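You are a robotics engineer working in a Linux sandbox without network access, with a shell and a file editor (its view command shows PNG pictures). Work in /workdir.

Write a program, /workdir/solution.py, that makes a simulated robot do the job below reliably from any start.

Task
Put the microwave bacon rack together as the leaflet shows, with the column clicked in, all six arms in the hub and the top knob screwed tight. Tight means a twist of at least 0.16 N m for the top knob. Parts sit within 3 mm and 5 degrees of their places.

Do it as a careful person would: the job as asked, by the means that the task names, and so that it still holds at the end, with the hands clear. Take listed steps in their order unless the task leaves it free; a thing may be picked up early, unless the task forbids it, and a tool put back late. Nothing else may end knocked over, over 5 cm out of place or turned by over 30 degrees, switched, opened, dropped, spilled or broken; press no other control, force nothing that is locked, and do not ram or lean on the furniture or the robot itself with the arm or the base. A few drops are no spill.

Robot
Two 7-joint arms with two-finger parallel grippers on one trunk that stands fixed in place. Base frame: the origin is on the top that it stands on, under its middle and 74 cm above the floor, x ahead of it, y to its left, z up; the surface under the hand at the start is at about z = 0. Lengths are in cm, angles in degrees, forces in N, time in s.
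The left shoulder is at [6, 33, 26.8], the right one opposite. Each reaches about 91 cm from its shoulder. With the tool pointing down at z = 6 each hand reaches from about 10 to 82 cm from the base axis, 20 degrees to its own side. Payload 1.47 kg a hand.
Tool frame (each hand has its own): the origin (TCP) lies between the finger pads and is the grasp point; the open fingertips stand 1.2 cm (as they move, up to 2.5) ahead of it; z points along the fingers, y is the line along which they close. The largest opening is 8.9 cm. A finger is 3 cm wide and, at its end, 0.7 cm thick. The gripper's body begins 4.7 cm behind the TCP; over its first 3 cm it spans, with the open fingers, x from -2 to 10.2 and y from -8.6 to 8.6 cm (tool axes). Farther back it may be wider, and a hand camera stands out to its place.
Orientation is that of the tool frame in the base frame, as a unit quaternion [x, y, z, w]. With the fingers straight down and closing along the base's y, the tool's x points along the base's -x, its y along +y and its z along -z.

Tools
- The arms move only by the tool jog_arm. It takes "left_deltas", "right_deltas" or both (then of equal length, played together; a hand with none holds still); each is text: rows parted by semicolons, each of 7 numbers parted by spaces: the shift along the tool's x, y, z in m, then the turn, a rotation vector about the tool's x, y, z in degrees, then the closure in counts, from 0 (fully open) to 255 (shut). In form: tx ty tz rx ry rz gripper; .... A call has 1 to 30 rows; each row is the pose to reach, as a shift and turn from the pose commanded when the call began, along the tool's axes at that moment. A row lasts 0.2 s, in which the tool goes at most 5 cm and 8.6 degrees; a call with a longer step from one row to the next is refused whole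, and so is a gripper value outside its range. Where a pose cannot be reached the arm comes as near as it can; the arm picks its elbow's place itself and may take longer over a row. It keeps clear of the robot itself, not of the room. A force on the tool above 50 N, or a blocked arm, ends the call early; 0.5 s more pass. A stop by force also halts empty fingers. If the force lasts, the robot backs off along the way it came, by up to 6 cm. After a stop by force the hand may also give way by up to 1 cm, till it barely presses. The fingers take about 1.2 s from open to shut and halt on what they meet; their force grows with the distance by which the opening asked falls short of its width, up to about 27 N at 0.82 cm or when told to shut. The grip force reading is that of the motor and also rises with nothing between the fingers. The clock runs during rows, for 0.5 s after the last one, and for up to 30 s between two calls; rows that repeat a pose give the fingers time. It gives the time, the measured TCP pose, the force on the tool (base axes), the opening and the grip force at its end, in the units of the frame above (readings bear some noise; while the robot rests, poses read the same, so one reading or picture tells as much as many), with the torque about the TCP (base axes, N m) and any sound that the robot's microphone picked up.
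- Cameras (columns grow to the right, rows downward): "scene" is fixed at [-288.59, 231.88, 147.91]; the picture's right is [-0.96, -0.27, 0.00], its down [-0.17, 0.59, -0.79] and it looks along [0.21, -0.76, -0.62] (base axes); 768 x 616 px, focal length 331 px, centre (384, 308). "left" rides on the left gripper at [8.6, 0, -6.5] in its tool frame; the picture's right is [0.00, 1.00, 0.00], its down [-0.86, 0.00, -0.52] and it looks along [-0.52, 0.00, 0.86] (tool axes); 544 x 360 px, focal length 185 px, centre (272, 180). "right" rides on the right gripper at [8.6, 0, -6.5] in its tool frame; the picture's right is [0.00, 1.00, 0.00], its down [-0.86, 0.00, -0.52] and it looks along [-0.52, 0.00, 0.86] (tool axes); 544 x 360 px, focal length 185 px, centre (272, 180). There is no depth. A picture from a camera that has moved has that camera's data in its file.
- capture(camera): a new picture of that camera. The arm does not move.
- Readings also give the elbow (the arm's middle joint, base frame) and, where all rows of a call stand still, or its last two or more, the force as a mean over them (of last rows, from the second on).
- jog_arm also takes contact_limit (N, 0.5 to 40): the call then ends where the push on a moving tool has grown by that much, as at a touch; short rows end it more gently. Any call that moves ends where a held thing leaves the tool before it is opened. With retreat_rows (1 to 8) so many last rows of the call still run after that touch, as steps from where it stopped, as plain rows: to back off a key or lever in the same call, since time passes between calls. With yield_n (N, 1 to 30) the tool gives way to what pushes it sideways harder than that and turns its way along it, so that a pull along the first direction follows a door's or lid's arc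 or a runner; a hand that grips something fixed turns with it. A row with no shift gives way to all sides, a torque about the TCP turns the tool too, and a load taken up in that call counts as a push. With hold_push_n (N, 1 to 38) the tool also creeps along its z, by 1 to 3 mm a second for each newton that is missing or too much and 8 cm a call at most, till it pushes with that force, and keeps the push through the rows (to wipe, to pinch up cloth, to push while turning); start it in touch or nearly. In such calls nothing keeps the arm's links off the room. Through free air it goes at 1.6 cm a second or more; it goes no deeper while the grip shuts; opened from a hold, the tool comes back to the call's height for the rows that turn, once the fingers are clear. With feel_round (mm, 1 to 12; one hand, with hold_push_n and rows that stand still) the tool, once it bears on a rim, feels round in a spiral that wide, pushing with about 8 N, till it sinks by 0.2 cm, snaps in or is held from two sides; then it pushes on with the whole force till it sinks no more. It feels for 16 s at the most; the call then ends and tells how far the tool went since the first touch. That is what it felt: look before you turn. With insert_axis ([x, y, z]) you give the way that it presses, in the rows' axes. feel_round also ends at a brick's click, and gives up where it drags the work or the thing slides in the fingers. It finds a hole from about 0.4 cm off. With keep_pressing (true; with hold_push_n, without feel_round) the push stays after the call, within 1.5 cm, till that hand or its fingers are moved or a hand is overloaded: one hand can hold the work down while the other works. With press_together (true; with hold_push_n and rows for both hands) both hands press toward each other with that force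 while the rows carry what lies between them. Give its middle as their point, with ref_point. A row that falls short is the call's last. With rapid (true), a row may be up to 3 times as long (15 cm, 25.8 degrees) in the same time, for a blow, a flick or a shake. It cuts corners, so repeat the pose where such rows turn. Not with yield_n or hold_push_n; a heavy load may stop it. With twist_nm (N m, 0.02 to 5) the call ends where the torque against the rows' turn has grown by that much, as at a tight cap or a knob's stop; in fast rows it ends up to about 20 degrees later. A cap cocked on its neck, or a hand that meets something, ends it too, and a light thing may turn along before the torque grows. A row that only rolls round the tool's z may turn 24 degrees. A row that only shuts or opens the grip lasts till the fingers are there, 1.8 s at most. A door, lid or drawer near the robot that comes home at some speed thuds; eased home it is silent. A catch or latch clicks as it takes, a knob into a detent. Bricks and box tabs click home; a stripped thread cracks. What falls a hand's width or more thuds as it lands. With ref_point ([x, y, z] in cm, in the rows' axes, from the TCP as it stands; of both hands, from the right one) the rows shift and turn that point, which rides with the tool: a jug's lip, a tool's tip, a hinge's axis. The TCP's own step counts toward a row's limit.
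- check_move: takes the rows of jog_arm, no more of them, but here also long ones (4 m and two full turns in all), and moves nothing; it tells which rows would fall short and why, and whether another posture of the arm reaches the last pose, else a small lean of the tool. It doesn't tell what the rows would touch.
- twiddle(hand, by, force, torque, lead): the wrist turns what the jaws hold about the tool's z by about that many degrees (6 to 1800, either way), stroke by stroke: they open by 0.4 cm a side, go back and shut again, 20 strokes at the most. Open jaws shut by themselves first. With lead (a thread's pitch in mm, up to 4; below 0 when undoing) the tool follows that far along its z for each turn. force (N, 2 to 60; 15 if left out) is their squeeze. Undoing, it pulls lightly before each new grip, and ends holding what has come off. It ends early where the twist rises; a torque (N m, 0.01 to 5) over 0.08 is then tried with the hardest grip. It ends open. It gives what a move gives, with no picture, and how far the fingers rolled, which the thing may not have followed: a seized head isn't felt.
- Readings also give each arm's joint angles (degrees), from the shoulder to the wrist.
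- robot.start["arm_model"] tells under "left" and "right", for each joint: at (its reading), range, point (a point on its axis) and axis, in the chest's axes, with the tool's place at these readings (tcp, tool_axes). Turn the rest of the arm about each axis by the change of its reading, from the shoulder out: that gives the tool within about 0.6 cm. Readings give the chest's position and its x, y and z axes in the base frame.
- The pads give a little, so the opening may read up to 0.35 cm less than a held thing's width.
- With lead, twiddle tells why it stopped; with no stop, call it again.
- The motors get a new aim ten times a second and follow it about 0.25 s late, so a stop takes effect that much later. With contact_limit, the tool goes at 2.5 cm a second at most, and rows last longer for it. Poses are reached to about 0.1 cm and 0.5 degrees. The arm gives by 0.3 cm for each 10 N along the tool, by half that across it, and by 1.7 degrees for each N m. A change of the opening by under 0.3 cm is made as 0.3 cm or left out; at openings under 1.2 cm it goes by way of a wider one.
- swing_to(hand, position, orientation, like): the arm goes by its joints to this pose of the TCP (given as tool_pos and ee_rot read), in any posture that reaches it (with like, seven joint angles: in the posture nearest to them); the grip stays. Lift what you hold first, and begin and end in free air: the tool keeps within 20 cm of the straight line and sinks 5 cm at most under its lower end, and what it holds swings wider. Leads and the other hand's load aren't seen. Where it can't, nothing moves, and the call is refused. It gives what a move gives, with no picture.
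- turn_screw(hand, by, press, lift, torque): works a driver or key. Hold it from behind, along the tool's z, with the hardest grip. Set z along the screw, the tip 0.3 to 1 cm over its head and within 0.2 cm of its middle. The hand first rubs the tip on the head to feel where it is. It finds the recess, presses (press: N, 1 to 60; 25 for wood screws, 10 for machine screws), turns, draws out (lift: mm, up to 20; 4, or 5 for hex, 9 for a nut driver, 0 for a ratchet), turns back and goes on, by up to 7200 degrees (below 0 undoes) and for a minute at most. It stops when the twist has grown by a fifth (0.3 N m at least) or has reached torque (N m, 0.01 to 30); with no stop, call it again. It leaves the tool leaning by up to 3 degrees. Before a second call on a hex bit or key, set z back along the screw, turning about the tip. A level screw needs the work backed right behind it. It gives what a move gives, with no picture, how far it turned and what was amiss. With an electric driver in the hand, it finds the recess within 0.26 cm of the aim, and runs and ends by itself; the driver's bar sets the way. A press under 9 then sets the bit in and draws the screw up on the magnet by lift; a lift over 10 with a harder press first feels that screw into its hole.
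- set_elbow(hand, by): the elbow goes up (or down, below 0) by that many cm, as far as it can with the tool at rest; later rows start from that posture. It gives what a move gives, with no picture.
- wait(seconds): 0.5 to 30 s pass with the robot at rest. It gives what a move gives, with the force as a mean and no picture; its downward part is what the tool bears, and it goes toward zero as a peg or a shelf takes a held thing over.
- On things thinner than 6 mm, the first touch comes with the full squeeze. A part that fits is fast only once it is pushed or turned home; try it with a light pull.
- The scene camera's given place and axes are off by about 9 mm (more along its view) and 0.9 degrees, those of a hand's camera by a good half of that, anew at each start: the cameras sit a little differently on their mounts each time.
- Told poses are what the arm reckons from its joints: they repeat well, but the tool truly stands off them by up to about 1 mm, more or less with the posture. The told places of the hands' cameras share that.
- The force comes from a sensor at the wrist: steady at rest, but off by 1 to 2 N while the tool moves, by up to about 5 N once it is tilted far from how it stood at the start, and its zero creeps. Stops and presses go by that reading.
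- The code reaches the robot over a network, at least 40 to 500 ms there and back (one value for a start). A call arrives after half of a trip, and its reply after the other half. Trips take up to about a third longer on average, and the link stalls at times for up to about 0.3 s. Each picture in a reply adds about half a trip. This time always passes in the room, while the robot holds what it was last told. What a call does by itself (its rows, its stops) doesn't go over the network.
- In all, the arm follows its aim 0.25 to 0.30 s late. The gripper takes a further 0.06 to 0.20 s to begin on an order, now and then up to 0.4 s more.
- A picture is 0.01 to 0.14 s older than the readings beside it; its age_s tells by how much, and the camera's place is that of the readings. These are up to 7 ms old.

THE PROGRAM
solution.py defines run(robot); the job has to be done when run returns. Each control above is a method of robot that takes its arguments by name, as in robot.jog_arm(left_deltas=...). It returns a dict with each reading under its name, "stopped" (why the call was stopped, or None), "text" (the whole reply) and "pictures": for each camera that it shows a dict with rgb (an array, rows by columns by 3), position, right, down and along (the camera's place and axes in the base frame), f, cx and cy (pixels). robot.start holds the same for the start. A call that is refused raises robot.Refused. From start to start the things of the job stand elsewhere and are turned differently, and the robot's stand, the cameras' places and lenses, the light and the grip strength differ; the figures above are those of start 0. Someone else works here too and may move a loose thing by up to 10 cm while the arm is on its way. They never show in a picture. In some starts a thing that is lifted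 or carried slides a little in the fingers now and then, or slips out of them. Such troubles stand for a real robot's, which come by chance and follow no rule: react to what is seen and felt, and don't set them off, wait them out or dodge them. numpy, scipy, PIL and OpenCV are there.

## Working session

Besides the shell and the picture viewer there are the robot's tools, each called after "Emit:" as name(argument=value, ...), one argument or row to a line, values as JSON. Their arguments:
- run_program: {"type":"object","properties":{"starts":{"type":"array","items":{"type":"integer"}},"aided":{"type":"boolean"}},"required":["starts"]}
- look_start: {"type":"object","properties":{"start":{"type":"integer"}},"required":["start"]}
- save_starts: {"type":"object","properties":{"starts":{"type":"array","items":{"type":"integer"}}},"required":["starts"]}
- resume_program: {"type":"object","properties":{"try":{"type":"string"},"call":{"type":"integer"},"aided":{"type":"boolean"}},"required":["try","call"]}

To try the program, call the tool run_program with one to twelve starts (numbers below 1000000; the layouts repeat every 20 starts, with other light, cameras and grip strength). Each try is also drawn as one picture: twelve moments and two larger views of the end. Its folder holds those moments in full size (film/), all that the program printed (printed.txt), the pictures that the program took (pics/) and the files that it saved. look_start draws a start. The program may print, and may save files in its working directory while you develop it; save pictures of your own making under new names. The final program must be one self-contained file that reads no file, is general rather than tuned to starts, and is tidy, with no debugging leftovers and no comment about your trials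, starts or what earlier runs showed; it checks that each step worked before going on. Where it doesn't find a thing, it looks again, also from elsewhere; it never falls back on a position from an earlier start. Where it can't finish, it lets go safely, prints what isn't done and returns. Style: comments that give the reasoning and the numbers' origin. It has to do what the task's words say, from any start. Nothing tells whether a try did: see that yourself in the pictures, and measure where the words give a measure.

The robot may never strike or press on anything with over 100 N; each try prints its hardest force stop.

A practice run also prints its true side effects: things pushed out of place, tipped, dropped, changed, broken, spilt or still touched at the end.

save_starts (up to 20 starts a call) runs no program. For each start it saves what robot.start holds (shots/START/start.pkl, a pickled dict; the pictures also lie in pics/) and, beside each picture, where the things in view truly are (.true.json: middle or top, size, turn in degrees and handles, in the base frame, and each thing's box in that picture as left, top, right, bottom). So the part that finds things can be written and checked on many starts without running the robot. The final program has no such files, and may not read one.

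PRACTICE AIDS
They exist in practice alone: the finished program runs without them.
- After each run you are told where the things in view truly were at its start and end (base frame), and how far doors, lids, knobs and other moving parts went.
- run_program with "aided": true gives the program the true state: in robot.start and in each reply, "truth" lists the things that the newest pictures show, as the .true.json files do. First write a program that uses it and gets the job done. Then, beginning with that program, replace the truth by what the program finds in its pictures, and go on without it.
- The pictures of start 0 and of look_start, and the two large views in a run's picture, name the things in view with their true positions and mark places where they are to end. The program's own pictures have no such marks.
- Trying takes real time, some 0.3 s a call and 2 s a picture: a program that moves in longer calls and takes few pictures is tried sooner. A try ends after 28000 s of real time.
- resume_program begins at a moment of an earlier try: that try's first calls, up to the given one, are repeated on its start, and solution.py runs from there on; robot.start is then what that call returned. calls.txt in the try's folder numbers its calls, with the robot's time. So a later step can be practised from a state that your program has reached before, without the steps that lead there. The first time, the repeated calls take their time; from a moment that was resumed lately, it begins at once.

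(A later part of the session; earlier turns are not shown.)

```bash
cd /workdir; cat dev/f_vision.py
```

```text
# ---------------------------------------------------------------- seeing

MOUNT = pose([8.6, 0, -6.5], turn([0, -31.2, 0]) @ turn([0, 0, 90]))  # the hand camera, as the robot's data give it
TINTS = dict(wood=(0.27, 0.42), tray=(-0.21, 0.26), cream=(0.11, 0.21), grey=(0.02, 0.03), dome=(-0.03, 0.24))
CELL = 0.25
TABLE = grid(np.arange(12, 62, CELL), np.arange(-48, 76, CELL))  # in front of the robot and in the left hand's reach


def colours(rgb):
    """For each colour, how surely (0 to 1) each pixel has it.

    A tint is log red/green and log green/blue, which shadows leave alone. The camera pales bright
    colours, by 40 % near white; the cubic term undoes that. The table's wood and the trays' green
    show the camera's cast. Red lies far from all the others.
    """
    red, green, blue = np.moveaxis(np.log(rgb + 5) + 0.28 * (rgb / 255) ** 3, 2, 0)
    tint = np.dstack([red - green, green - blue])
    casts = [(tint - TINTS[name])[np.linalg.norm(tint - TINTS[name], axis=2) < 0.14] for name in ("wood", "tray")]
    tint -= np.mean([np.median(cast, 0) for cast in casts if len(cast) > 3000] or [0], 0)
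    reds = np.clip((tint[..., 0] - 0.42) / 0.27, 0, 1)
    nearness = np.array([(((tint - known) ** 2).sum(2) + 1e-3) ** -3 for known in TINTS.values()], np.float32)
    return dict(zip(TINTS, nearness / nearness.sum(0) * (1 - reds)), red=reds)


def fingers(width):
    """Boxes round the fingers and their links; the tips draw back as the hand opens."""
    tip = np.interp(width, [2.6, 4.7, 6.8, 8.9], [2.57, 2.37, 1.97, 1.27])
    return Shape([(rectangle(-1.5, 1.5, *sorted([side * width / 2, side * (width / 2 + thick)])), tip - back, tip - front)
                  for side in (1, -1) for thick, back, front in ((0.9, 2, 0), (1.8, 4, 1), (6, 12, 3.5))], spacing=9)


def sample(image, pixels, kind=cv2.INTER_LINEAR):
    return cv2.remap(image, pixels.astype(np.float32), None, kind)


class View:
    """A picture of the hand camera, with the things known to stand in the way (shape, frame)."""

    def __init__(self, picture, tool, width, mount):
        self.tool, self.camera = tool, tool @ mount
        self.focal, self.centre = picture["f"], np.array([picture["cx"], picture["cy"]]) - 0.5
        self.rgb = cv2.GaussianBlur(np.asarray(picture["rgb"], np.float32), (0, 0), 0.6)
        across, down = (cv2.Sobel(self.rgb, -1, k, 1 - k, scale=1 / 8) for k in (1, 0))
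        self.slopes = np.dstack([(across * across).sum(2), (across * down).sum(2), (down * down).sum(2)])
        self.colours = colours(self.rgb)
        self.blockers = [(fingers(width), tool)]
        self.clear = 1 - self.silhouette(*self.blockers[0])
        self.clear[-25:] = 0  # the gripper's body

    def project(self, points, frame=np.eye(4)):
        seen = apply(inverse(self.camera) @ frame, points)
        return seen[..., :2] / np.maximum(seen[..., 2:], 0.1) * self.focal + self.centre

    def silhouette(self, shape, frame):
        mask = np.zeros(self.rgb.shape[:2], np.float32)
        for corners in shape.corners:
            hull = cv2.convexHull(np.round(16 * self.project(corners, frame)).astype(np.int32))
            cv2.fillConvexPoly(mask, hull, 1, shift=4)
        return mask

    def paint(self, part, frame):
        """Pixels of the part's colour within its outline, and all pixels there."""
        mask = self.silhouette(part.shape, frame) * self.clear
        colour = self.colours[part.colour] + (part.colour != "red") * self.colours["dome"]  # as a tray tints it
        return np.array([(mask * colour).sum(), mask.sum()])

    def shows(self, part, frame, fit):
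        """A part that is there has 0.35 or more as its fit times its share of colour; an empty place, under 0.18."""
        coloured, area = self.paint(part, frame)
        return fit * coloured > 0.23 * area

    def edges(self, shape, frame):
        """The shape's edge points that are in sight, their pixels and the edges' normals there."""
        eye = apply(inverse(frame), self.camera[:3, 3])
        points, tangents = shape.edges(eye)
        pixels = self.project(points, frame)
        seen = (np.abs(pixels - self.centre) < self.centre - 4).all(1) & ~shape.hides(points, eye, -0.02)
        for blocker, place in self.blockers:
            back = inverse(place) @ frame
            seen &= ~blocker.hides(apply(back, points), apply(back, eye), 0.08)
        along = self.project(points + 0.01 * tangents, frame) - pixels
        along /= np.linalg.norm(along, axis=1)[:, None] + 1e-12
        return points[seen], pixels[seen], along[seen] @ [[0, -1], [1, 0]]

    def match(self, shape, frame, reach):
        """For each edge point, the picture's edge within reach (pixels) and a weight for its contrast."""
        points, pixels, normals = self.edges(shape, frame)
        if not len(points):
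            return points, pixels, normals, np.zeros(0)
        image = self.rgb if reach <= 2 else 100 * np.dstack([self.colours["red"]] * 3)  # far off, only red is telling
        offsets = np.arange(-reach - 1, reach + 1.1, 0.5)
        line = pixels[:, None] + normals[:, None] * offsets[:, None]
        beside = normals[:, None] @ [[0, 0.8], [-0.8, 0]]
        profile = sum(sample(image, line + k * beside, cv2.INTER_CUBIC) for k in (-1, 0, 1)) / 3
        slope = np.linalg.norm(profile[:, 2:] - profile[:, :-2], axis=2)
        before, here, after, offsets = slope[:, :-2], slope[:, 1:-1], slope[:, 2:], offsets[2:-2]
        merit = ((here > before) & (here >= after)) * np.sqrt(here) * np.exp(-0.5 * (offsets / reach) ** 2)
        best = np.arange(len(points)), merit.argmax(1)
        bend = np.minimum(before - 2 * here + after, -1e-6)  # a parabola through three samples gives the peak
        found = offsets[best[1]] + 0.25 * np.clip((before - after) / bend, -1, 1)[best]
        weight = (merit[best] > 0) * np.clip((here[best] - 2) / 10, 0, 1)  # grain makes about 2 grey levels a pixel
        return points, pixels + normals * found[:, None], normals, weight


def spot(views, part, count):
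    """The places on the table that best show the part's colour, with none of it around: (frame, score to 1)."""
    offsets = grid(about(12.5, CELL), about(12.5, CELL))
    yaws = np.arange(0, 180, 7.5) if part.half_length else [0]
    scores = np.zeros((len(yaws), *TABLE.shape[:2]))
    for z, *radii in part.bands:
        seen = coloured = 0
        for view in views:
            pixels = view.project(np.dstack([TABLE, np.full(TABLE.shape[:2], z)]))
            clear = sample(view.clear, pixels)
            seen, coloured = seen + clear, coloured + clear * sample(view.colours[part.colour], pixels)
        for score, yaw in zip(scores, yaws):
            along, beside = np.moveaxis(offsets @ turn(UP * yaw)[:2, :2], 2, 0)
            distance = np.hypot(np.maximum(np.abs(along) - part.half_length, 0), beside)
            for sign, near, far in ((1, *radii[:2]), (-1, *radii[2:])):
                band = ((distance >= near) & (distance <= far)).astype(np.float32)
                band /= band.sum()
                unseen = 0.1 * (sign < 0)  # what is out of sight speaks against the place
                share = (cv2.filter2D(coloured, -1, band) + unseen) / (cv2.filter2D(seen, -1, band) + 0.1)
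                score += sign * share / len(part.bands)
    best, spots = scores.max(0), []
    for _ in range(count):
        row, column = np.unravel_index(best.argmax(), best.shape)
        yaw = yaws[scores[:, row, column].argmax()]
        spots.append((upright(yaw, [*TABLE[row, column], part.rest]), best[row, column]))
        best[np.linalg.norm(TABLE - TABLE[row, column], axis=2) < 3] = -1
    return spots


def scan(views, shape, frames, shifts):
    """Of all frames with all shifts, the one whose outline lies on the most edges."""
    shifts = np.reshape(shifts, (-1, 3))
    scores = np.zeros((len(frames), len(shifts)))
    for score, frame in zip(scores, frames):
        count = 20
        for view in views:
            points, _, normals = view.edges(shape, frame)
            if len(points):
                every = 1 + len(points) * len(shifts) // 500000
                points, (x, y) = points[::every], normals[::every].T
                xx, xy, yy = np.moveaxis(sample(view.slopes, view.project(points + shifts[:, None], frame)), 2, 0)
                across = xx * x * x + 2 * xy * x * y + yy * y * y
                edge = np.sqrt(np.abs(across)) - np.sqrt(np.abs(xx + yy - across))
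                score += (edge / (np.abs(edge) + 8)).sum(1)  # levels off, so that glare can't outvote an outline
                count += len(points)
        score /= count
    frame, shift = np.unravel_index(scores.argmax(), scores.shape)
    return frames[frame] @ pose(shifts[shift])


def adjust(sights, spread, start=None, reaches=(2, 1.5, 1.2, 1.2)):
    """Robust least squares: the values for which sights(values), each (view, shape, frame), fit the edges.

    The spread tells how far from zero each value may plausibly be (0: it is fixed). Also gives,
    for each sight, its fit: the share of its outline that lies on a clear edge.
    """
    spread = np.array(spread, float)
    free = np.flatnonzero(spread)
    values = np.zeros(len(spread)) if start is None else np.array(start, float)
    for reach in reaches:
        matches = [view.match(shape, frame, reach) for view, shape, frame in sights(values)]
        weight = np.concatenate([match[3] for match in matches])

        def misses(trial):
            return np.concatenate([((view.project(points, frame) - pixels) * normals).sum(1) for
                                   (view, _, frame), (points, pixels, normals, _) in zip(sights(trial), matches)])
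        miss = misses(values)
        slopes = np.array([misses(values + 0.01 * np.eye(len(values))[k]) - miss for k in free]).T / 0.01
        step = np.zeros(len(free))
        for _ in range(5):
            trust = weight / (1 + ((miss + slopes @ step) / (0.35 * reach)) ** 2)
            step = -np.linalg.solve(slopes.T * trust @ slopes + np.diag(spread[free] ** -2),
                                    slopes.T * trust @ miss + values[free] / spread[free] ** 2)
        values[free] += step
    agree = np.split(weight * (np.abs(miss + slopes @ step) < 0.7), np.cumsum([len(match[0]) for match in matches])[:-1])
    return values, [points.sum() / max(len(points), 20) for points in agree]


def refine(views, shape, frame, spread, pivot=(0, 0, 0), start=None):
    change, fits = adjust(lambda values: [(view, shape, frame @ nudge(values, pivot)) for view in views], spread, start)
    return frame @ nudge(change, pivot), max(fits)


def measure(views, shape, guess, span, yaws=(0,)):
    """The frame and fit of a thing that stands within the span of the guess, turned by one of the yaws."""
    if span > 0.8:
        guess, span = scan(views, shape, [guess], grid(about(span, 0.15), about(span, 0.15), [0])), 0.3
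    frame = scan(views, shape, turned(guess, yaws), grid(about(span, 0.1), about(span, 0.1), [0]))
    return refine(views, shape, frame, (0.3, 0.3, 0, 0, 0, 3 * (len(yaws) > 1)))


def all_yaws(part):
    """The turns to try for a part; an arm's direction is already known from its colour."""
    return about(8, 1) if part is ARM else about(part.period / 2, 1)


def facing(views, guess):
    """An arm seen from above is alike at both ends; the right way round its outline also takes in the peg."""
    ways = [measure(views, ARM.shape, frame, 0.7, about(6, 3)) for frame in turned(guess, (0, 180))]
    return max(ways, key=lambda way: sum(view.paint(ARM, way[0]) @ [1, -0.5] for view in views))


def on_wood(views, part, frame):
    """Whether a part stands on the bare table, as after a slip, and not on a tray."""
    ring = np.c_[polygon(part.bands[0][3], 24), np.zeros(24)][None]
    wood, green = (sum(sample(view.colours[name] * view.clear, view.project(ring, frame)).sum() for view in views)
                   for name in ("wood", "tray"))
    return wood > 5 + 3 * green


def find(views, part, count=1):
    """The frames of up to so many such parts, the surest first."""
    found = []
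    for frame, score in spot(views, part, count + 3):
        bare = on_wood(views, part, frame)
        if score > 0.3 and not (bare and part.colour == "cream"):  # these need their holders; wood can look like them
            frame = at_height(frame, 0) if bare else frame
            yaws = all_yaws(part)[::3]
            frame, fit = facing(views, frame) if part is ARM else measure(views, part.shape, frame, 0.8, yaws)
            found.append((score * fit, frame))
    frames = []
    for merit, frame in sorted(found, key=lambda entry: -entry[0]):
        if merit > 0.25 and all(apart(frame, other) > 3 for other in frames):
            frames.append(frame)
    return frames[:count]


def in_hand(view, part, grip):
    """The held part's frame in the tool's. From the grip it can slide down and turn between the pads."""
    base, slides = view.tool @ grip, np.arange(-0.3, 1.5, 0.02)
    if part is ARM:
        return inverse(view.tool) @ sagged_arm(view, base, slides)
    yaws = about(12, 1) if part in (GRATE, HUB) else [0]
    change = inverse(base) @ scan([view], part.shape, turned(base, yaws), grid([0], [0], -slides))
    spread = 0.03, 0.05, 1, 0.3, 0.5, 5 * (len(yaws) > 1)
    frame, _ = refine([view], part.shape, base, spread, part.pinch, [0, 0, change[2, 3], 0, 0, yaw_of(change)])
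    return inverse(view.tool) @ frame


def sagged_arm(view, base, slides):
    """The fingers hide an arm's sides, so its slide and tilt are read from what crosses its middle line."""
    tone = cv2.blur(np.log(view.rgb + 10), (7, 1))  # it is dark between the fingers: contrast counts, not brightness
    steps = np.array([(tone - np.roll(tone, rows, 0)).mean(2) for rows in (2, -2)])
    line = np.maximum(np.maximum(steps.min(0), -steps.max(0)), 0)  # darker or brighter than both its sides
    edge = np.linalg.norm(cv2.Sobel(tone, -1, 0, 1, ksize=1), axis=2) / 2
    line, edge = line / (line + 0.05), edge / (edge + 0.1)
    choices = []
    for tilt in np.arange(-4, 20, 0.25):
        frame = base @ nudge([0, 0, 0, 0, tilt, 0], ARM.pinch)
        down = -slides[:, None, None] * frame[2, :3]
        # In doubt it has not moved; if it has, its weight turns it about the peg's end, 2.3 cm from the pads.
        doubt = 0.8 * (np.abs(slides) + abs(tilt) / 10) + 2 * np.abs(slides - 2.3 * math.radians(tilt))
        score = (sample(line, view.project(ARM_LINES + down, frame)).sum(1)
                 + 0.7 * sample(edge, view.project(ARM_ENDS + down, frame)).sum(1) - doubt)
        choices.append((score.max(), shifted(frame, -UP * slides[score.argmax()])))
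    return max(choices, key=lambda choice: choice[0])[1]


def calibrate(views, dish):
    """The camera's true mount and the dish's frame, for which the dish fits all views; and the worst fit.

    The mount is off by some 5 mm and 0.5 degrees, and the rack's fits leave well under 1 mm.
    """
    def sights(shape):
        return lambda values: [(view, shape, view.camera @ inverse(view.camera @ nudge(values[:6]))
                                @ dish @ upright(values[8], [*values[6:8], 0])) for view in views]
    spread = np.array([0.5, 0.5, 0.5, 0.7, 0.7, 0.7, 1, 1, 0])
    values, _ = adjust(sights(RIM), spread, reaches=(14, 8, 4, 2))
    trials = [adjust(sights(SOCKET), np.eye(9)[8] * 100, [*values[:8], yaw]) for yaw in about(24, 12)]
    values, spread[8] = max(trials, key=lambda trial: sum(trial[1]))[0], 100
    values, fits = adjust(sights(DISH.shape), spread, values)
    return nudge(values[:6]), dish @ upright(values[8], [*values[6:8], 0]), min(fits)
```

```bash
cd /workdir; cat dev/f_arm.py
```

```text
# ---------------------------------------------------------------- moving

FULL_OPENING = 8.88
WRIST = 24.7   # from the wrist's middle to the TCP


class Arm:
    """One arm of the robot, with its latest readings."""

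    def __init__(self, robot, side):
        self.robot, self.side = robot, side
        start = robot.start
        model = start["arm_model"][side]
        chest = pose(start["chest position"], np.array(start["chest axes"]).T)
        self.home = np.array(model["at"], float)
        self.limits = np.array(model["range"], float)
        self.pivots = apply(chest, model["point"])
        self.axes = np.array(model["axis"]) @ chest[:3, :3].T
        self.axes /= np.linalg.norm(self.axes, axis=1)[:, None]
        self.home_tool = chest @ pose(model["tcp"], np.array(model["tool_axes"]).T)
        self.closure, self.clicked = 0, False
        self.note(start)

    def note(self, reply):
        def reading(name):
            return np.array(reply[f"{self.side}_{name}"], float)
        self.tool = pose(reading("tool_pos"), Rotation.from_quat(reading("ee_rot")).as_matrix())
        self.joints, self.force, self.torque = reading("joint angles"), reading("contact_force"), reading("ft_torque")
        self.width, self.stopped = float(reading("width")), reply.get("stopped")
        self.clicked |= any(line.startswith("heard") and ("snap" in line or "click" in line)
                            for line in reply.get("text", "").splitlines())

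    def forward(self, joints):
        """The tool's frame and the joints' pivots and axes at these angles."""
        frame, pivots, axes = np.eye(4), [], []
        for pivot, axis, angle in zip(self.pivots, self.axes, joints - self.home):
            pivots.append(apply(frame, pivot))
            axes.append(frame[:3, :3] @ axis)
            frame = frame @ nudge([0, 0, 0, *axis * angle], pivot)
        return frame @ self.home_tool, np.array(pivots), np.array(axes)

    def bearing(self, place):
        return math.degrees(math.atan2(*(place[:2] - self.pivots[0, :2])[::-1]))

    def reach(self, place):
        return np.linalg.norm(place[:2] - self.pivots[0, :2])

    def easy_heading(self, place):
        """With the camera on the far side, the wrist's roll is in the middle of its range."""
        return self.bearing(place) + 180

    def solve(self, tool, lean):
        """Joint angles for a tool pose, with the elbow so many cm beside the arm's upright plane; or None."""
        bearing = self.bearing(tool[:3, 3] - WRIST * tool[:3, 2])
        beside = turn(UP * bearing)[:, 1]
        joints = np.array([-bearing, -12, 0, 125, 0, 60, wrap(heading_of(tool) - bearing - 180)])
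        for _ in range(80):  # damped Newton steps; 30 cm weigh as much as one radian
            now, pivots, axes = self.forward(joints)
            error = np.r_[(tool - now)[:3, 3] / 30, np.radians(turn_vector(tool[:3, :3] @ now[:3, :3].T)),
                          (lean - (pivots[3] - pivots[0]) @ beside) / 30]
            if np.abs(error).max() < 2e-4:
                if abs(wrap(joints[2])) > 90:  # the same posture, with the upper arm not rolled over
                    joints[:3] = joints[0] + 180, -joints[1], joints[2] + 180
                joints[[0, 2, 6]] = wrap(joints[[0, 2, 6]])
                return joints
            elbow = np.cross(axes, pivots[3] - pivots) @ beside * (np.arange(7) < 3)
            jacobian = np.c_[np.cross(axes, now[:3, 3] - pivots) / 30, axes, elbow / 30].T
            step = np.linalg.solve(jacobian.T @ jacobian + 1e-3 * np.eye(7), jacobian.T @ error)
            joints += np.degrees(step * min(1, 0.3 / np.abs(step).max()))
        return None

    def posture(self, tool):
        """The most upright posture that leaves every joint, above all the wrist's roll, some room; or None."""
        best, most = None, 0
        for lean in (0, 4, -4, 8, -8, 12, -12, 16, -16):
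            joints = self.solve(tool, lean)
            if joints is not None:
                room = np.minimum(joints - self.limits[:, 0], self.limits[:, 1] - joints)
                room = min(room[6] - 8, room.min())
                if room > 8:
                    return joints
                if room > most:
                    best, most = joints, room
        return best

    def swing(self, joints, tool=None):
        tool = self.forward(np.array(joints, float))[0] if tool is None else tool
        self.note(self.robot.swing_to(hand=self.side, position=tool[:3, 3].tolist(),
                                      orientation=Rotation.from_matrix(tool[:3, :3]).as_quat().tolist(),
                                      like=[float(angle) for angle in joints]))

    def dip(self, joints):
        """How far the tool would sink under its lower end in a swing to these angles."""
        heights = [self.forward(way)[0][2, 3] for way in np.linspace(self.joints, joints, 9)]
        return min(heights[0], heights[-1]) - min(heights)

    def swing_level(self, joints, tool=None, halvings=3):
        """Where the elbow's lean changes, a swing may dip by 5 cm or be refused; then it is made in two halves."""
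        if not halvings:
            return self.swing(joints, tool)
        if self.dip(joints) < 1:
            with suppress(self.robot.Refused):
                return self.swing(joints, tool)
        half, middle = (self.joints + joints) / 2, (self.tool + self.forward(joints)[0])[:3, 3] / 2
        for _ in range(10):  # the nearest posture with the tool upright in the middle of the straight line
            now, pivots, axes = self.forward(half)
            error = np.r_[(middle - now[:3, 3]) / 30, np.cross(now[:3, 2], -UP)[:2]]
            jacobian = np.c_[np.cross(axes, now[:3, 3] - pivots) / 30, axes[:, :2]].T
            half += np.degrees(0.5 * np.linalg.pinv(jacobian) @ error)
        self.swing_level(half, None, halvings - 1)
        self.swing_level(joints, tool, halvings - 1)

    def send(self, steps, **options):
        """One jog; each step is a shift (cm) and a turn in the tool's axes."""
        rows = "; ".join(" ".join(f"{value:.5f}" for value in (*shift / 100, *spin)) + f" {self.closure}"
                         for shift, spin in steps)
        self.note(self.robot.jog_arm(**{self.side + "_deltas": rows}, **options))

    def move(self, goal, step=4.5, rest=1, **options):
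        """Straight to the goal, in rows within the limits of 5 cm and 8.6 degrees, with rows of rest at the end."""
        for _ in range(5):
            change = inverse(self.tool) @ goal
            shift, angles = change[:3, 3], turn_vector(change[:3, :3])
            count = max(1, math.ceil(np.linalg.norm(shift) / step), math.ceil(np.linalg.norm(angles) / 8))
            parts = [min(1, k / count) for k in range(1, count + rest + 1)]
            self.send([(shift * part, angles * part) for part in parts[:30]], **options)
            if count <= 30 or self.stopped:
                return

    def miss(self, goal):
        return np.linalg.norm((goal - self.tool)[:3, 3])

    def settle(self, goal):
        """One move ends within about 1 mm of its goal; a few more bring that to 0.3 mm."""
        for _ in range(4):
            self.move(goal)
            if self.stopped or self.miss(goal) < 0.03:
                return

    def roll(self, angle, step=23.0, **options):
        count = math.ceil(abs(angle) / step)
        self.send([(np.zeros(3), UP * angle * k / count) for k in range(1, count + 1)], **options)

    def still(self, rows, **options):
        self.send([(np.zeros(3), np.zeros(3))] * rows, **options)

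    def press(self, newtons, rows, **options):
        """Pushes straight down, however the tool leans."""
        self.still(rows, hold_push_n=newtons, insert_axis=(-self.tool[2, :3]).tolist(), **options)

    def unload(self, zero):
        """Takes a push off again (the arm gives 0.3 mm a newton), or the hand would jump as it opens."""
        for _ in range(3):
            push = self.force[2] - zero
            if push < 2.5:
                return
            self.send([(self.tool[2, :3] * 0.03 * push, np.zeros(3))] * 2)

    def open(self, width):
        self.closure = round(255 * (1 - width / FULL_OPENING))
        self.still(1)

    def shut(self):
        self.open(0)
```

```bash
cd /workdir; sed -n 1,280p dev/f_job.py
```

```text
# ---------------------------------------------------------------- the job

HIGH = 28      # TCP height for crossing the table: what hangs in the hand then clears the column's tip (20.8)
TOUCH = 4      # N; twice what the wrist's sensor is off while it moves
SLIDE = 0.8    # a part that stops less than this over its seat has only slid in the fingers; every rim lies higher
SURE = 0.35    # a fit under this is what chance edges give
TIGHT = 0.27   # N m: the 0.16 asked for, the thread's friction (0.03) and a margin for the sensor
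# Places (x, y, heading) from which the camera, 30 cm up, takes in the table; then others, from other sides.
LOOKOUTS = (((33, 20, 180), (30, 42, 180), (28, -8, 200)),
            ((40, 48, 200), (40, 15, 160), (36, -14, 160), (28, 55, 250), (22, -16, 120)))


class Job:
    def __init__(self, robot):
        self.robot, self.arm, self.mount = robot, Arm(robot, "left"), MOUNT
        self.waiting = {}                      # part: frames at which such parts were last seen
        self.rack = None                       # the dish's frame
        self.placed = [(DISH, pose())]         # what the rack holds, with the frames in it
        self.twist = 0.0                       # the hub's turn on the column, where it has 6 degrees of play each way
        self.held = self.grip = self.taken_at = None

    # -- getting about

    def check_grip(self):
        if self.held and self.arm.width < self.held.width - 0.5:
            part, self.held = self.held, None
            raise Lost(f"the {part.name} has left the fingers")

    def go(self, goal, **options):
        self.arm.move(goal, **options)
        if self.arm.stopped:
            self.arm.still(3)  # if a part has dropped out, the fingers need a moment to show it
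        self.check_grip()
        if self.arm.miss(goal) > 1:
            raise Trouble(f"the hand stopped {self.arm.miss(goal):.1f} cm short of {goal[:3, 3].round(1)}")

    def rise(self):
        """Up to the crossing height. Beyond 64 cm the arm reaches that high only by drawing in."""
        arm = self.arm
        if arm.tool[2, 3] < HIGH - 1:
            beyond = max(0, arm.reach(arm.tool[:3, 3]) - 64)
            if beyond and arm.tool[2, 3] < 11:
                self.go(at_height(arm.tool, 11))
            self.go(shifted(at_height(arm.tool, HIGH), -beyond * turn(UP * arm.bearing(arm.tool[:3, 3]))[:, 0]))

    def travel(self, goal):
        """Swings over to the goal, or as near as the arm reaches, in a posture with room to work in."""
        arm = self.arm
        self.rise()
        for short in range(0, 16, 2):
            near = shifted(goal, -short * turn(UP * arm.bearing(goal[:3, 3]))[:, 0])
            joints = arm.posture(near)
            if joints is not None:
                arm.swing_level(joints, near)
                return self.go(near)
        raise Trouble(f"the arm does not reach {goal[:3, 3].round(1)}")

    def look(self):
        picture = self.robot.capture(camera="left")["pictures"]["left"]
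        view = View(picture, self.arm.tool, self.arm.width, self.mount)
        if self.held:
            view.blockers.append((self.held.shape, view.tool @ self.grip))
        return view

    def survey(self, lookouts):
        views = []
        for x, y, heading in lookouts:
            self.travel(hand_down([x, y, HIGH + 2 + (self.held is COLUMN) * 8], heading))
            views.append(self.look())
        return views

    def search(self, part, tried=()):
        """The frames of such parts on the table; places that were tried in vain count only in the second round."""
        for number, lookouts in enumerate(2 * LOOKOUTS):
            frames = [frame for frame in find(self.survey(lookouts), part, (6 if part is ARM else 1) + len(tried))
                      if number > 1 or all(apart(frame, place) > 1.5 for place in tried)]
            if frames:
                return frames
        raise Trouble(f"no {part.name} is to be seen standing on the table")

    # -- the rack

    def members(self, wanted):
        return [(part.shape, upright(self.twist * (part in (HUB, ARM))) @ frame)
                for part, frame in self.placed if wanted(part.name)]

    def blockers(self, wanted):
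        return [(shape, self.rack @ frame) for shape, frame in self.members(wanted)]

    def sight_rack(self, view, names, span):
        """Measures the rack by the parts named, with the others in the way; tells whether they were there."""
        known = view.blockers
        view.blockers = known + self.blockers(lambda name: name not in names)
        by_hub = names == ARM.meets
        frame, fit = measure([view], Group(self.members(lambda name: name in names)), self.rack, span,
                             about(8, 1) if by_hub else [0])
        view.blockers = known
        if fit < SURE or apart(frame, self.rack) > 1:
            return False
        self.twist += by_hub * yaw_of(inverse(self.rack) @ frame)
        self.rack = upright(yaw_of(self.rack), frame[:3, 3])
        return True

    def sight_turn(self):
        """Measures the dish's turn from three sides: by its socket or, once that is filled, by all that it holds."""
        arm, place, slips = self.arm, self.rack[:3, 3], []
        empty = all(part in (DISH, GRATE) for part, _ in self.placed)
        shape = SOCKET if empty else Group(self.members(lambda name: True))
        period = 360 if any(part is ARM for part, _ in self.placed) else 60
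        z = max(16, (6 if empty else 24) + (self.grip[2, 3] if self.held else 3))
        self.travel(hand_down(place + UP * max(z, HIGH), arm.easy_heading(place)))
        for side in (-80, 0, 80):  # the hand stands back, so that a held part does not hide the middle
            self.go(hand_down(place + UP * z, arm.easy_heading(place) + side) @ pose([-3 * bool(self.held), 0, 0]))
            view = self.look()
            dish, fit = measure([view], RIM, self.rack, 0.8)
            if fit > SURE:
                seen, _ = measure([view], shape, dish, 0.2, about(period / 2, 3))
                seen, _ = refine([view], shape, seen, (0.3, 0.3, 0, 0, 0, 100))
                slips.append(yaw_of(inverse(self.rack) @ seen))
        if slips:  # else it has gone, which the next look for its place will show
            self.rack = self.rack @ upright(slips[0] + np.median(wrap(np.array(slips) - slips[0], period)))
            if self.placed[-1][0] is GRATE:  # from now on its spokes serve as the mark of the dish's turn
                self.placed[-1] = GRATE, self.sight_grate(view)

    def sight_grate(self, view):
        """The grate's frame in the rack."""
        view.blockers += self.blockers(lambda name: name != "grate")
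        seen, _ = measure([view], GRATE.shape, self.rack @ dict(self.placed)[GRATE], 0.3, about(15, 1))
        return inverse(self.rack) @ seen

    def find_rack_again(self):
        self.rack = upright(yaw_of(self.rack), self.search(DISH)[0][:3, 3])
        if self.held is not GRATE:  # which hides the socket and fits at any turn
            self.sight_turn()

    def seat(self, part, pocket=0):
        return self.rack @ upright(60 * pocket + self.twist * (part is ARM)) @ pose(part.seat)

    # -- the steps

    def prepare(self):
        """Clears the right arm away, finds the parts and learns how the camera sits."""
        right = Arm(self.robot, "right")
        right.swing([12, -10, 0, 110, 0, 60, -90])  # up over its own side first, then out
        right.swing([30, -10, 0, 40, 0, 60, -90])
        if right.stopped:
            raise Trouble("the right arm could not be moved out of the way")
        for lookouts in 2 * LOOKOUTS:
            views = self.survey(lookouts)
            (dish, score), = spot(views, DISH, 1)  # by colour alone: outlines don't fit until the mount is known
            if score > 0.3:
                self.rack = dish
                close = self.circle(dish)
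                in_sight = [view for view in views if len(view.edges(RIM, dish)[0]) > 60]
                change, self.rack, fit = calibrate(close + in_sight, dish)
                if fit > 0.2:  # the arm's errors leave 0.4 or more; a dish moved between two pictures, under 0.1
                    self.mount = MOUNT @ change
                    for view in views:
                        view.camera = view.tool @ self.mount
                    self.waiting = {part: find(views, part, 6 if part is ARM else 1)
                                    for part in (GRATE, COLUMN, HUB, ARM, SHIELD, KNOB)}
                    return
        raise Trouble("the dish is not to be seen")

    def circle(self, dish):
        """Pictures of the dish from all sides and from two heights, which tell the mount's shift from its tilt."""
        place, views = dish[:3, 3], []
        for z, side in ((HIGH, -120), (16, -120), (HIGH, 120), (16, 120), (16, 0)):
            goal = hand_down(place + UP * z, self.arm.easy_heading(place) + side)
            (self.travel if z == HIGH else self.go)(goal)
            views.append(self.look())
        return views

    def grasp(self, part, frame):
        """The tool's frame for taking a part."""
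        arm, place = self.arm, apply(frame, part.pinch)
        heading = arm.easy_heading(place)
        if part is ARM:
            heading = yaw_of(frame)  # the camera then looks at the peg
        if part is COLUMN:
            heading += wrap(yaw_of(frame) + 30 - heading, 60)  # the pads on two flats
        # Low down, the elbow can't fold enough to bring the wrist within 23.5 cm of the shoulder: the hand leans.
        # The grate is also set down low, so it needs the lean there too.
        reach = min(arm.reach(place), arm.reach(self.rack[:3, 3]) if part is GRATE else math.inf)
        lean = max(0, 23.5 - reach) / WRIST * (place[2] < 8)
        tool = hand_down(place + UP * 1.5 * lean, heading, math.degrees(math.asin(lean)))  # a tip's corner dips by 1.5
        return shifted(tool, -PINCH * tool[:3, 2])

    def approach(self, part, frame):
        """Closes in on a part, looking again at each stage; gives its frame and the last picture."""
        high = True
        for _ in range(6):
            goal = self.grasp(part, frame)
            if high:
                try:
                    self.travel(at_height(goal, max(HIGH, frame[2, 3] + 12)))
                except (Trouble, self.robot.Refused) as trouble:
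                    raise Lost(f"the hand does not get over the {part.name}") from trouble
                self.arm.open(part.opening)
            else:
                self.go(shifted(goal, UP * (8 if part is COLUMN else 5)))  # the tips just over the part
            view = self.look()
            seen, fit = measure([view], part.shape, frame, 3, all_yaws(part))
            if not view.shows(part, seen, fit):
                raise Lost(f"the {part.name} is no longer at {frame[:2, 3].round(1)}")
            if not high:
                seen = facing([view], seen)[0] if part is ARM else seen
                if apart(self.grasp(part, seen), goal) < 0.5:
                    return seen, view
            high, frame = abs(wrap(yaw_of(seen) - yaw_of(frame))) > 90, seen  # to turn round, the hand goes up again
        raise Lost(f"the {part.name} does not keep its place")

    def close_on(self, part, frame):
        """From just over a part, down round it; then the fingers shut."""
        goal = self.grasp(part, frame)
        self.go(shifted(goal, UP * 0.3), contact_limit=2 * TOUCH, rest=0)
        self.arm.settle(goal)
        self.arm.shut()

    def take(self, part, frame):
        """Grips a part and measures how it sits in the fingers."""
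        arm = self.arm
        frame, above = self.approach(part, frame)
        self.close_on(part, frame)
        if part is COLUMN:
            self.square_up()
        if abs(arm.width - part.width) > 0.4:
            arm.open(part.opening)
            raise Lost(f"the fingers did not close on the {part.name}")
        # The pads have centred the part and turned its flats to them; it still stands at its known height.
        if part in (ARM, COLUMN):
            frame = frame @ upright(wrap(heading_of(arm.tool) + 30 * (part is COLUMN) - yaw_of(frame), 60))
        view = self.look()
        seen, _ = measure([view], part.shape, frame, 0.3, about(5, 1) if part in (GRATE, HUB) else [0])
        if part is ARM:  # in one view, an error in the hand's height (up to 3 mm) looks like a shift along the arm
            both, _ = refine([above, view], ARM.shape, frame, (0.5, 0.5, 0.5, 0, 0, 0))
            seen = both @ pose([0, (inverse(both) @ seen)[1, 3], 0])
        self.held, self.grip, self.taken_at = part, inverse(arm.tool) @ seen, arm.tool

    def square_up(self):
        """The column's hexagon is too faint to give its turn well; held on its corners, it reads too wide."""
        arm, way = self.arm, 1
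        for _ in range(4):
            before = arm.width
            if not COLUMN.width + 0.05 < before < 1.8:
                break
            arm.open(2.4)
            off = 30 - math.degrees(math.acos(min(1, before / (COLUMN.width / math.cos(math.pi / 6)))))
            arm.roll(way * min(off, 15), 5)
            arm.shut()
            way *= -1 if arm.width > before - 0.02 else 1

    def aim(self, part, pocket, held):
        """The tool's frame with the held part in its seat; of the part's like turns, the easiest for the wrist."""
        seat = self.seat(part, pocket)
        if part is not ARM:
            wanted = wrap(self.arm.easy_heading(seat[:3, 3]) - heading_of(seat @ inverse(held)))
            seat = seat @ upright(wanted - (wrap(wanted, part.period) if part.period else 0))
        return seat @ inverse(held)

    def look_past(self, part, span):
        """One picture of both the held part and the rack: the part's frame in the tool's, or None if the rack has gone."""
        view = self.look()
        view.blockers.pop()
        held = in_hand(view, part, self.grip)
        view.blockers.append((part.shape, view.tool @ held))
        return held if self.sight_rack(view, part.meets, span) else None

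    def line_up(self, part, pocket):
        """Brings the held part just over its seat and gives the tool's frame for it seated."""
        for _ in range(3):
            goal = self.aim(part, pocket, self.grip)
            self.travel(at_height(goal, max(HIGH, goal[2, 3] + part.lead + 3)))
            held = self.look_past(part, 3)
            if held is not None:
                self.go(shifted(self.aim(part, pocket, held), UP * (part.lead + 1.2)))
                held = self.look_past(part, 0.4)
            if held is not None:
                goal = self.aim(part, pocket, held)
                self.arm.settle(shifted(goal, UP * (part.lead + 0.3)))
```

```bash
cd /workdir; sed -n 281,540p dev/f_job.py; cat dev/f_log.py
```

```text
                return goal
            self.find_rack_again()
        raise Trouble("the rack is not to be made out")

    def lower(self, goal):
        """Down at 1 cm a second; gives the height left. Where a chamfer pushes the part aside, the hand follows."""
        arm, zero = self.arm, self.arm.force
        for _ in range(6):
            arm.move(at_height(arm.tool, goal[2, 3] - SLIDE), step=0.2, rest=0, contact_limit=TOUCH)
            self.check_grip()
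            if arm.tool[2, 3] < goal[2, 3] + 0.3:
                break
            arm.press(1.5 * TOUCH, 4)
            *aside, push = arm.force - zero
            if math.hypot(*aside) > 1:
                arm.move(shifted(arm.tool, 0.07 * np.r_[aside, 0] / math.hypot(*aside)))
            elif push > TOUCH:
                break
        return arm.tool[2, 3] - goal[2, 3]

    def insert(self, part, pocket):
        """Tells whether the held part has gone home."""
        arm = self.arm
        for attempt in range(4):
            goal = self.line_up(part, pocket)
            zero, arm.clicked = arm.force[2], False
            left = self.lower(goal)
            if attempt and left > SLIDE:  # a second look did not help either
                arm.press(2 * TOUCH, 5, feel_round=3)
                arm.unload(zero)
                left = self.lower(goal)
            home = -0.65 < left < SLIDE  # if it sinks deeper, there is nothing under it
            if home and part is COLUMN:
                for newtons in (24, 30, 36):  # push fits take up to 30 N
                    if not arm.clicked:
                        arm.press(newtons, 8)
                home = arm.clicked
            arm.unload(zero)
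            if home:
                return True
            self.go(at_height(arm.tool, goal[2, 3] + part.lead + 1.2))
            if part in (COLUMN, HUB):  # their hexagons may be turned against their seats
                self.sight_turn()
        return False

    def release(self):
        part, self.held = self.held, None
        self.arm.open(part.opening)
        self.go(shifted(self.arm.tool, UP * 6))

    def put_back(self):
        self.travel(at_height(self.taken_at, HIGH))
        self.go(shifted(self.taken_at, UP * 4))
        self.lower(self.taken_at)
        self.release()

    def face_seat(self, part, pocket, side=0):
        self.travel(at_height(self.aim(part, pocket, self.grip), HIGH + 2) @ upright(side))

    def inspect(self, part, pocket):
        """The part's frame on the line over its seat and its height there; or None twice if it is not there."""
        view = self.look()
        if not (part is not ARM and self.sight_rack(view, ("dish",), 0.6) or self.sight_rack(view, part.meets, 0.6)):
            self.find_rack_again()
            self.face_seat(part, pocket)
            view = self.look()
            self.sight_rack(view, part.meets, 0.6)
        view.blockers += self.blockers(lambda name: name == "column")
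        seat = self.seat(part, pocket) @ (DROOP if part is ARM else pose())
        yaws = about(8, 1) if part in (GRATE, HUB) else [0]
        frame = scan([view], part.shape, turned(seat, yaws), grid([0], [0], np.arange(-0.1, part.lead + 0.3, 0.05)))
        frame, fit = refine([view], part.shape, frame, (0.1, 0.1, 0.4, 0, 0, 3 * (len(yaws) > 1)))
        return (frame, frame[2, 3] - seat[2, 3]) if view.shows(part, frame, fit) else (None, None)

    def regrip(self, part, frame):
        """Grips a part that stands in the rack."""
        self.go(shifted(self.grasp(part, frame), UP * 6))
        self.arm.open(part.opening)
        self.close_on(part, frame)

    def confirm(self, part, pocket):
        """The frame of a part that was let go (None if it is not on the rack), and whether it is seated."""
        arm = self.arm
        for side in (60, -60, 0) if part is ARM else (0, 60, -60):  # end on, an arm's height is hard to read
            if side:
                self.face_seat(part, pocket, side)
            frame, height = self.inspect(part, pocket)
            if frame is None:
                continue
            seated = arm.clicked if part is COLUMN else height < 0.3  # seen from above, a column's height is vague
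            if seated or part is COLUMN or part is not ARM and height > SLIDE:
                return frame, seated
            self.regrip(part, frame)  # it has entered its seat; pulling an arm out again would lift the hub along
            zero = arm.force[2]
            arm.press(2 * TOUCH, 6)
            arm.unload(zero)
            arm.open(part.opening)
        if frame is None:
            return None, False
        raise Trouble(f"the {part.name} stays {height:.1f} cm over its seat")

    def fit(self, part, pocket=0):
        """Fetches a part and seats it; one that has got away is looked for, one that sits high is seated anew."""
        frame, tried = self.waiting[part].pop(0) if self.waiting[part] else None, []
        for _ in range(8):
            if frame is None:
                frame, *self.waiting[part] = self.search(part, tried)
            try:
                self.take(part, frame)
            except Lost:
                frame, tried = None, tried + [frame]
                continue
            try:
                if not self.insert(part, pocket):
                    self.put_back()  # it may sit badly in the fingers, so it is taken anew
                    continue
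                self.release()
            except Lost:  # it has slipped out, perhaps into its seat
                self.arm.open(part.opening)
                self.face_seat(part, pocket)
            frame, seated = self.confirm(part, pocket)
            if seated:
                in_rack = inverse(self.rack) @ frame
                if part is HUB:
                    self.twist = wrap(yaw_of(in_rack), 60)
                nominal = upright(60 * pocket) @ pose(part.seat) @ (DROOP if part is ARM else pose())
                self.placed.append((part, in_rack if part is GRATE else nominal))
                return
        raise Trouble(f"the {part.name} keeps getting away or does not go home")

    def centre_hub(self):
        """Putting the arms in turns the hub within its play; 3.5 degrees would shift an arm's middle by 3 mm."""
        arm = self.arm
        for attempt in range(4):
            place = self.rack[:3, 3]
            self.travel(hand_down(place + UP * HIGH, arm.easy_heading(place)))
            view = self.look()
            if not self.sight_rack(view, ARM.meets, 3):
                self.find_rack_again()
                continue
            for part, frame in self.placed:
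                if part is ARM:
                    coloured, area = view.paint(ARM, self.rack @ upright(self.twist) @ frame)
                    if coloured < 0.4 * area:
                        raise Trouble("an arm has come out of the hub")
            # The dish may have been turned too. The grate's spokes show that, if only to 2 degrees.
            slip = yaw_of(inverse(dict(self.placed)[GRATE]) @ self.sight_grate(view))
            if abs(slip) > 2.5:
                self.rack, self.twist = self.rack @ upright(slip), self.twist - slip
            if abs(self.twist) < 0.8 + 0.4 * attempt:
                return
            pocket = round(wrap(arm.easy_heading(place) - yaw_of(self.rack)) / 60)
            self.turn_hub(self.seat(ARM, pocket) @ DROOP)
        raise Trouble(f"the hub stays turned by {self.twist:.0f} degrees")

    def turn_hub(self, handle):
        arm = self.arm
        self.regrip(ARM, handle)
        arm.settle(self.rack @ upright(-self.twist) @ inverse(self.rack) @ arm.tool)
        arm.open(ARM.opening)
        self.twist = 0.0

    def sight_knob(self):
        place = self.rack[:3, 3]
        self.travel(hand_down(place + UP * 30, self.arm.easy_heading(place)))
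        view = self.look()
        if not self.sight_rack(view, KNOB.meets, 3):
            self.find_rack_again()
            return None
        frame = scan([view], KNOB.shape, [self.seat(KNOB)], grid([0], [0], np.arange(-1.2, 0.6, 0.05)))
        frame, fit = refine([view], KNOB.shape, frame, (0.05, 0.05, 0.4, 0, 0, 0))
        if fit < SURE:
            raise Trouble("the knob has come off the column")
        return frame

    def stroke(self, z, sense, step):
        """Grips the knob at this height and turns it by 300 degrees or till it resists; tells whether it is tight.

        The push of 12 N keeps the dish from turning along and lets the hand follow the thread.
        """
        arm, place = self.arm, self.rack[:3, 3]
        start = hand_down(place + UP * z, arm.easy_heading(place) + 150 * sense)
        for part_way in (0, 150 * sense):  # by way of the middle, as the wrist can't go round the back
            self.go(hand_down(place + UP * max(z, min(arm.tool[2, 3], z + 6)), arm.easy_heading(place) + part_way), rest=0)
        arm.settle(start)
        zero = arm.force[2]
        arm.shut()
        if abs(arm.width - KNOB.width) > 0.4:
            arm.open(KNOB.opening)
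            raise Trouble("the fingers did not close on the knob")
        arm.still(3, hold_push_n=12)
        idle = arm.torque[2]
        arm.roll(300 * sense, step, hold_push_n=12, **({"twist_nm": 0.12} if sense > 0 else {}))
        if arm.stopped and sense > 0:
            for _ in range(20):  # it stiffens by about 0.05 N m in each of these steps
                if arm.torque[2] - idle > TIGHT:
                    break
                arm.roll(4, 2, hold_push_n=12)
        tight = arm.torque[2] - idle > TIGHT
        arm.unload(zero)
        arm.open(KNOB.opening)
        return tight

    def tighten(self):
        grip_height = KNOB.pinch[2] + PINCH + 0.05
        for _ in range(4):
            knob = self.sight_knob()
            if knob is None:
                continue
            z = min(knob[2, 3], KNOB.seat[2]) + grip_height
            bottom = KNOB.seat[2] - THREAD + grip_height
            for _ in range(10):
                near_end = z < bottom + 0.25  # slower then, as the stop comes 0.25 s late
                tight = self.stroke(z, 1, 12 if near_end else 23)
                if tight:
                    break
                z = max(bottom, z - LEAD * 300 / 360)
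            knob = self.sight_knob()
            if tight and knob is not None:
                if knob[2, 3] < KNOB.seat[2] - THREAD + 0.35:
                    return
                for _ in range(2):  # tight but high: it has run on askew, so it is undone and started anew
                    self.stroke(z, -1, 12)
        raise Trouble("the knob does not come tight on the shield")

    def withdraw(self):
        """Leaves nothing in the hand and the hand clear; a part still held goes back to where it was taken."""
        if self.held:
            self.put_back()
        self.rise()


def run(robot):
    job = Job(robot)
    steps = [("finding the parts", job.prepare)]
    steps += [("the grate", partial(job.fit, GRATE)), ("measuring the socket", job.sight_turn)]
    steps += [(f"the {part.name}", partial(job.fit, part)) for part in (COLUMN, HUB)]
    # Opposite pockets follow each other, as the loose hub would tip under arms on one side.
    steps += [(f"arm {k + 1}", partial(job.fit, ARM, pocket)) for k, pocket in enumerate((0, 3, 1, 4, 2, 5))]
    steps += [("centring the hub", job.centre_hub)]
    steps += [(f"the {part.name}", partial(job.fit, part)) for part in (SHIELD, KNOB)]
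    steps += [("tightening the knob", job.tighten)]
    try:
        while steps:
            steps[0][1]()
            steps.pop(0)
        print("The rack is together and the knob is tight.")
    except (Trouble, robot.Refused) as trouble:
        print(f"Stopped: {trouble}. Not done: {', '.join(name for name, _ in steps)}.")
    try:
        job.withdraw()
    except (Trouble, robot.Refused) as trouble:
        print(f"The hand could not be taken clear: {trouble}.")


import pickle,builtins,time as _t
np.set_printoptions(precision=2,suppress=True,linewidth=190)
def log(*a):
    with open('log.txt','a') as f: builtins.print(*a,file=f)
def fm(x):
    if isinstance(x,np.ndarray) and x.shape==(4,4): return '<%.2f %.2f %.2f y%.1f t%.1f>'%(*x[:3,3],yaw_of(x) if x[2,2]>0 else heading_of(x),np.degrees(np.arccos(min(1,abs(x[2,2])))))
    if isinstance(x,Part): return x.name
    if isinstance(x,(View,Shape,Group,Job,Arm)): return ''
    if isinstance(x,np.ndarray) and x.size>9: return '..'
    if isinstance(x,(list,tuple)): return '('+' '.join(filter(None,map(fm,x[:7])))+')'
    if isinstance(x,(float,np.floating)): return '%.2f'%x
    return str(x)
DEPTH=[0];SHOT=[0];J=[None]
def trace(owner,name,after=None,head=False):
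    fn=getattr(owner,name) if owner else globals()[name]
    def w(*a,**k):
        if head: log(' '*DEPTH[0]+'>'+name,fm(a))
        DEPTH[0]+=1
        try: r=fn(*a,**k)
        except Exception as e:
            DEPTH[0]-=1;log(' '*DEPTH[0]+'!'+name,repr(e));raise
        DEPTH[0]-=1
        if not head: log(' '*DEPTH[0]+name,fm(a),k or '','->',fm(r),after(a[0]) if after else '')
        return r
    setattr(owner,name,w) if owner else globals().__setitem__(name,w)
def st(a):
    a=getattr(a,'arm',a);return '%s F%s T%.2f w%.2f %s'%(fm(a.tool),a.force.round(1),a.torque[2],a.width,'STOP' if a.stopped else '')
_look=Job.look
def look(self):
    r=self.robot.capture(camera='left');c=dict(r['pictures']['left']);c['rgb']=np.array(c['rgb']);import inspect
    name=inspect.stack()[1].function;c.update(name=name,joints=self.arm.joints,tool=self.arm.tool.copy(),width=self.arm.width,truth=r.get('truth'),mount=self.mount,rack=self.rack,twist=self.twist,grip=self.grip,held=self.held and self.held.name,placed=[(p.name,f) for p,f in self.placed])
    pickle.dump(c,open('%03d_%s.pkl'%(SHOT[0],name),'wb'));log(' '*DEPTH[0]+'pic %d'%SHOT[0]);SHOT[0]+=1
    view=View(c,self.arm.tool,self.arm.width,self.mount)
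    if self.held: view.blockers.append((self.held.shape,view.tool@self.grip))
    return view
Job.look=look
_note=Arm.note
def note(self,reply):
    _note(self,reply)
    for l in reply.get('text','').splitlines():
        if l.startswith('heard') or (l.startswith('stopped') and 'as much as was asked' not in l and 'torque grew' not in l) or 'first touch' in l: log('   TEXT',l[:200])
Arm.note=note
for n in('fit','centre_hub','tighten','search','find_rack_again','turn_hub','withdraw','regrip'): trace(Job,n,head=True)
for n in('take','square_up','lower','stroke','line_up'): trace(Job,n,st)
trace(Job,'sight_turn',lambda j:fm(j.rack))
for n in('inspect','sight_knob'): trace(Job,n,lambda j:'twist %.1f'%j.twist)
trace(Arm,'press',st)
_dip=Arm.dip
def dip(self,j):
    d=_dip(self,j)
    if d>1: log('   DIP %.1f'%d,self.joints.round(),j.round())
    return d
Arm.dip=dip
_swing=Arm.swing
def swing(self,j,t=None):
    try: _swing(self,j,t)
    except self.robot.Refused as e: log('!swing',e,self.joints.round(),np.round(j));raise
    if np.abs(self.joints-j).max()>12: log('!posture',self.joints.round(),np.round(j))
Arm.swing=swing
for n in('in_hand','calibrate','find'): trace(None,n)
_measure=measure
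def measure(views,shape,guess,span,yaws=(0,)):
    r=_measure(views,shape,guess,span,yaws)
    if len(views)==1: log(' '*DEPTH[0]+'measure',fm(r[0]),'moved %.2f %.1f fit %.2f'%(apart(r[0],guess),yaw_of(inverse(guess)@r[0]),r[1]))
    return r

_run=run
def run(robot):
    _run(robot)
    import glob
    T=pickle.load(open(sorted(glob.glob('*.pkl'))[-1],'rb'))['truth']
    if not T: return
    g=lambda n:[x for x in T if x['name']==n]
    if not g('drip dish'): return print('VERDICT no dish in the last picture')
    d=g('drip dish')[0];out=[]
    for n,z in(('round grate',2.0),('rack column',10.8),('rack hub',15.8),('splatter shield',17.6),('top knob',21.1)):
        for x in g(n): out.append('%s %.2f/%.1f/t%d'%(n.split()[1][:3],np.hypot(*np.subtract(x['centre'],d['centre'])[:2]),x['centre'][2]-z,x['tilt']))
    A=g('rack arm');e=[np.linalg.norm(np.subtract(x['centre'],d['centre'])-[*(4.9*turn(UP*(d['yaw']+60*round((x['yaw']-d['yaw'])/60)))[:2,0]),14.5]) for x in A]
    s='VERDICT %s | %d arms off %.2f tilt %d | hub yaw %s'%(' '.join(out),len(A),max(e or [9]),max([x['tilt'] for x in A] or [99]),[wrap(x['yaw']-d['yaw'],60) for x in g('rack hub')])
    print(s);log(s)
```

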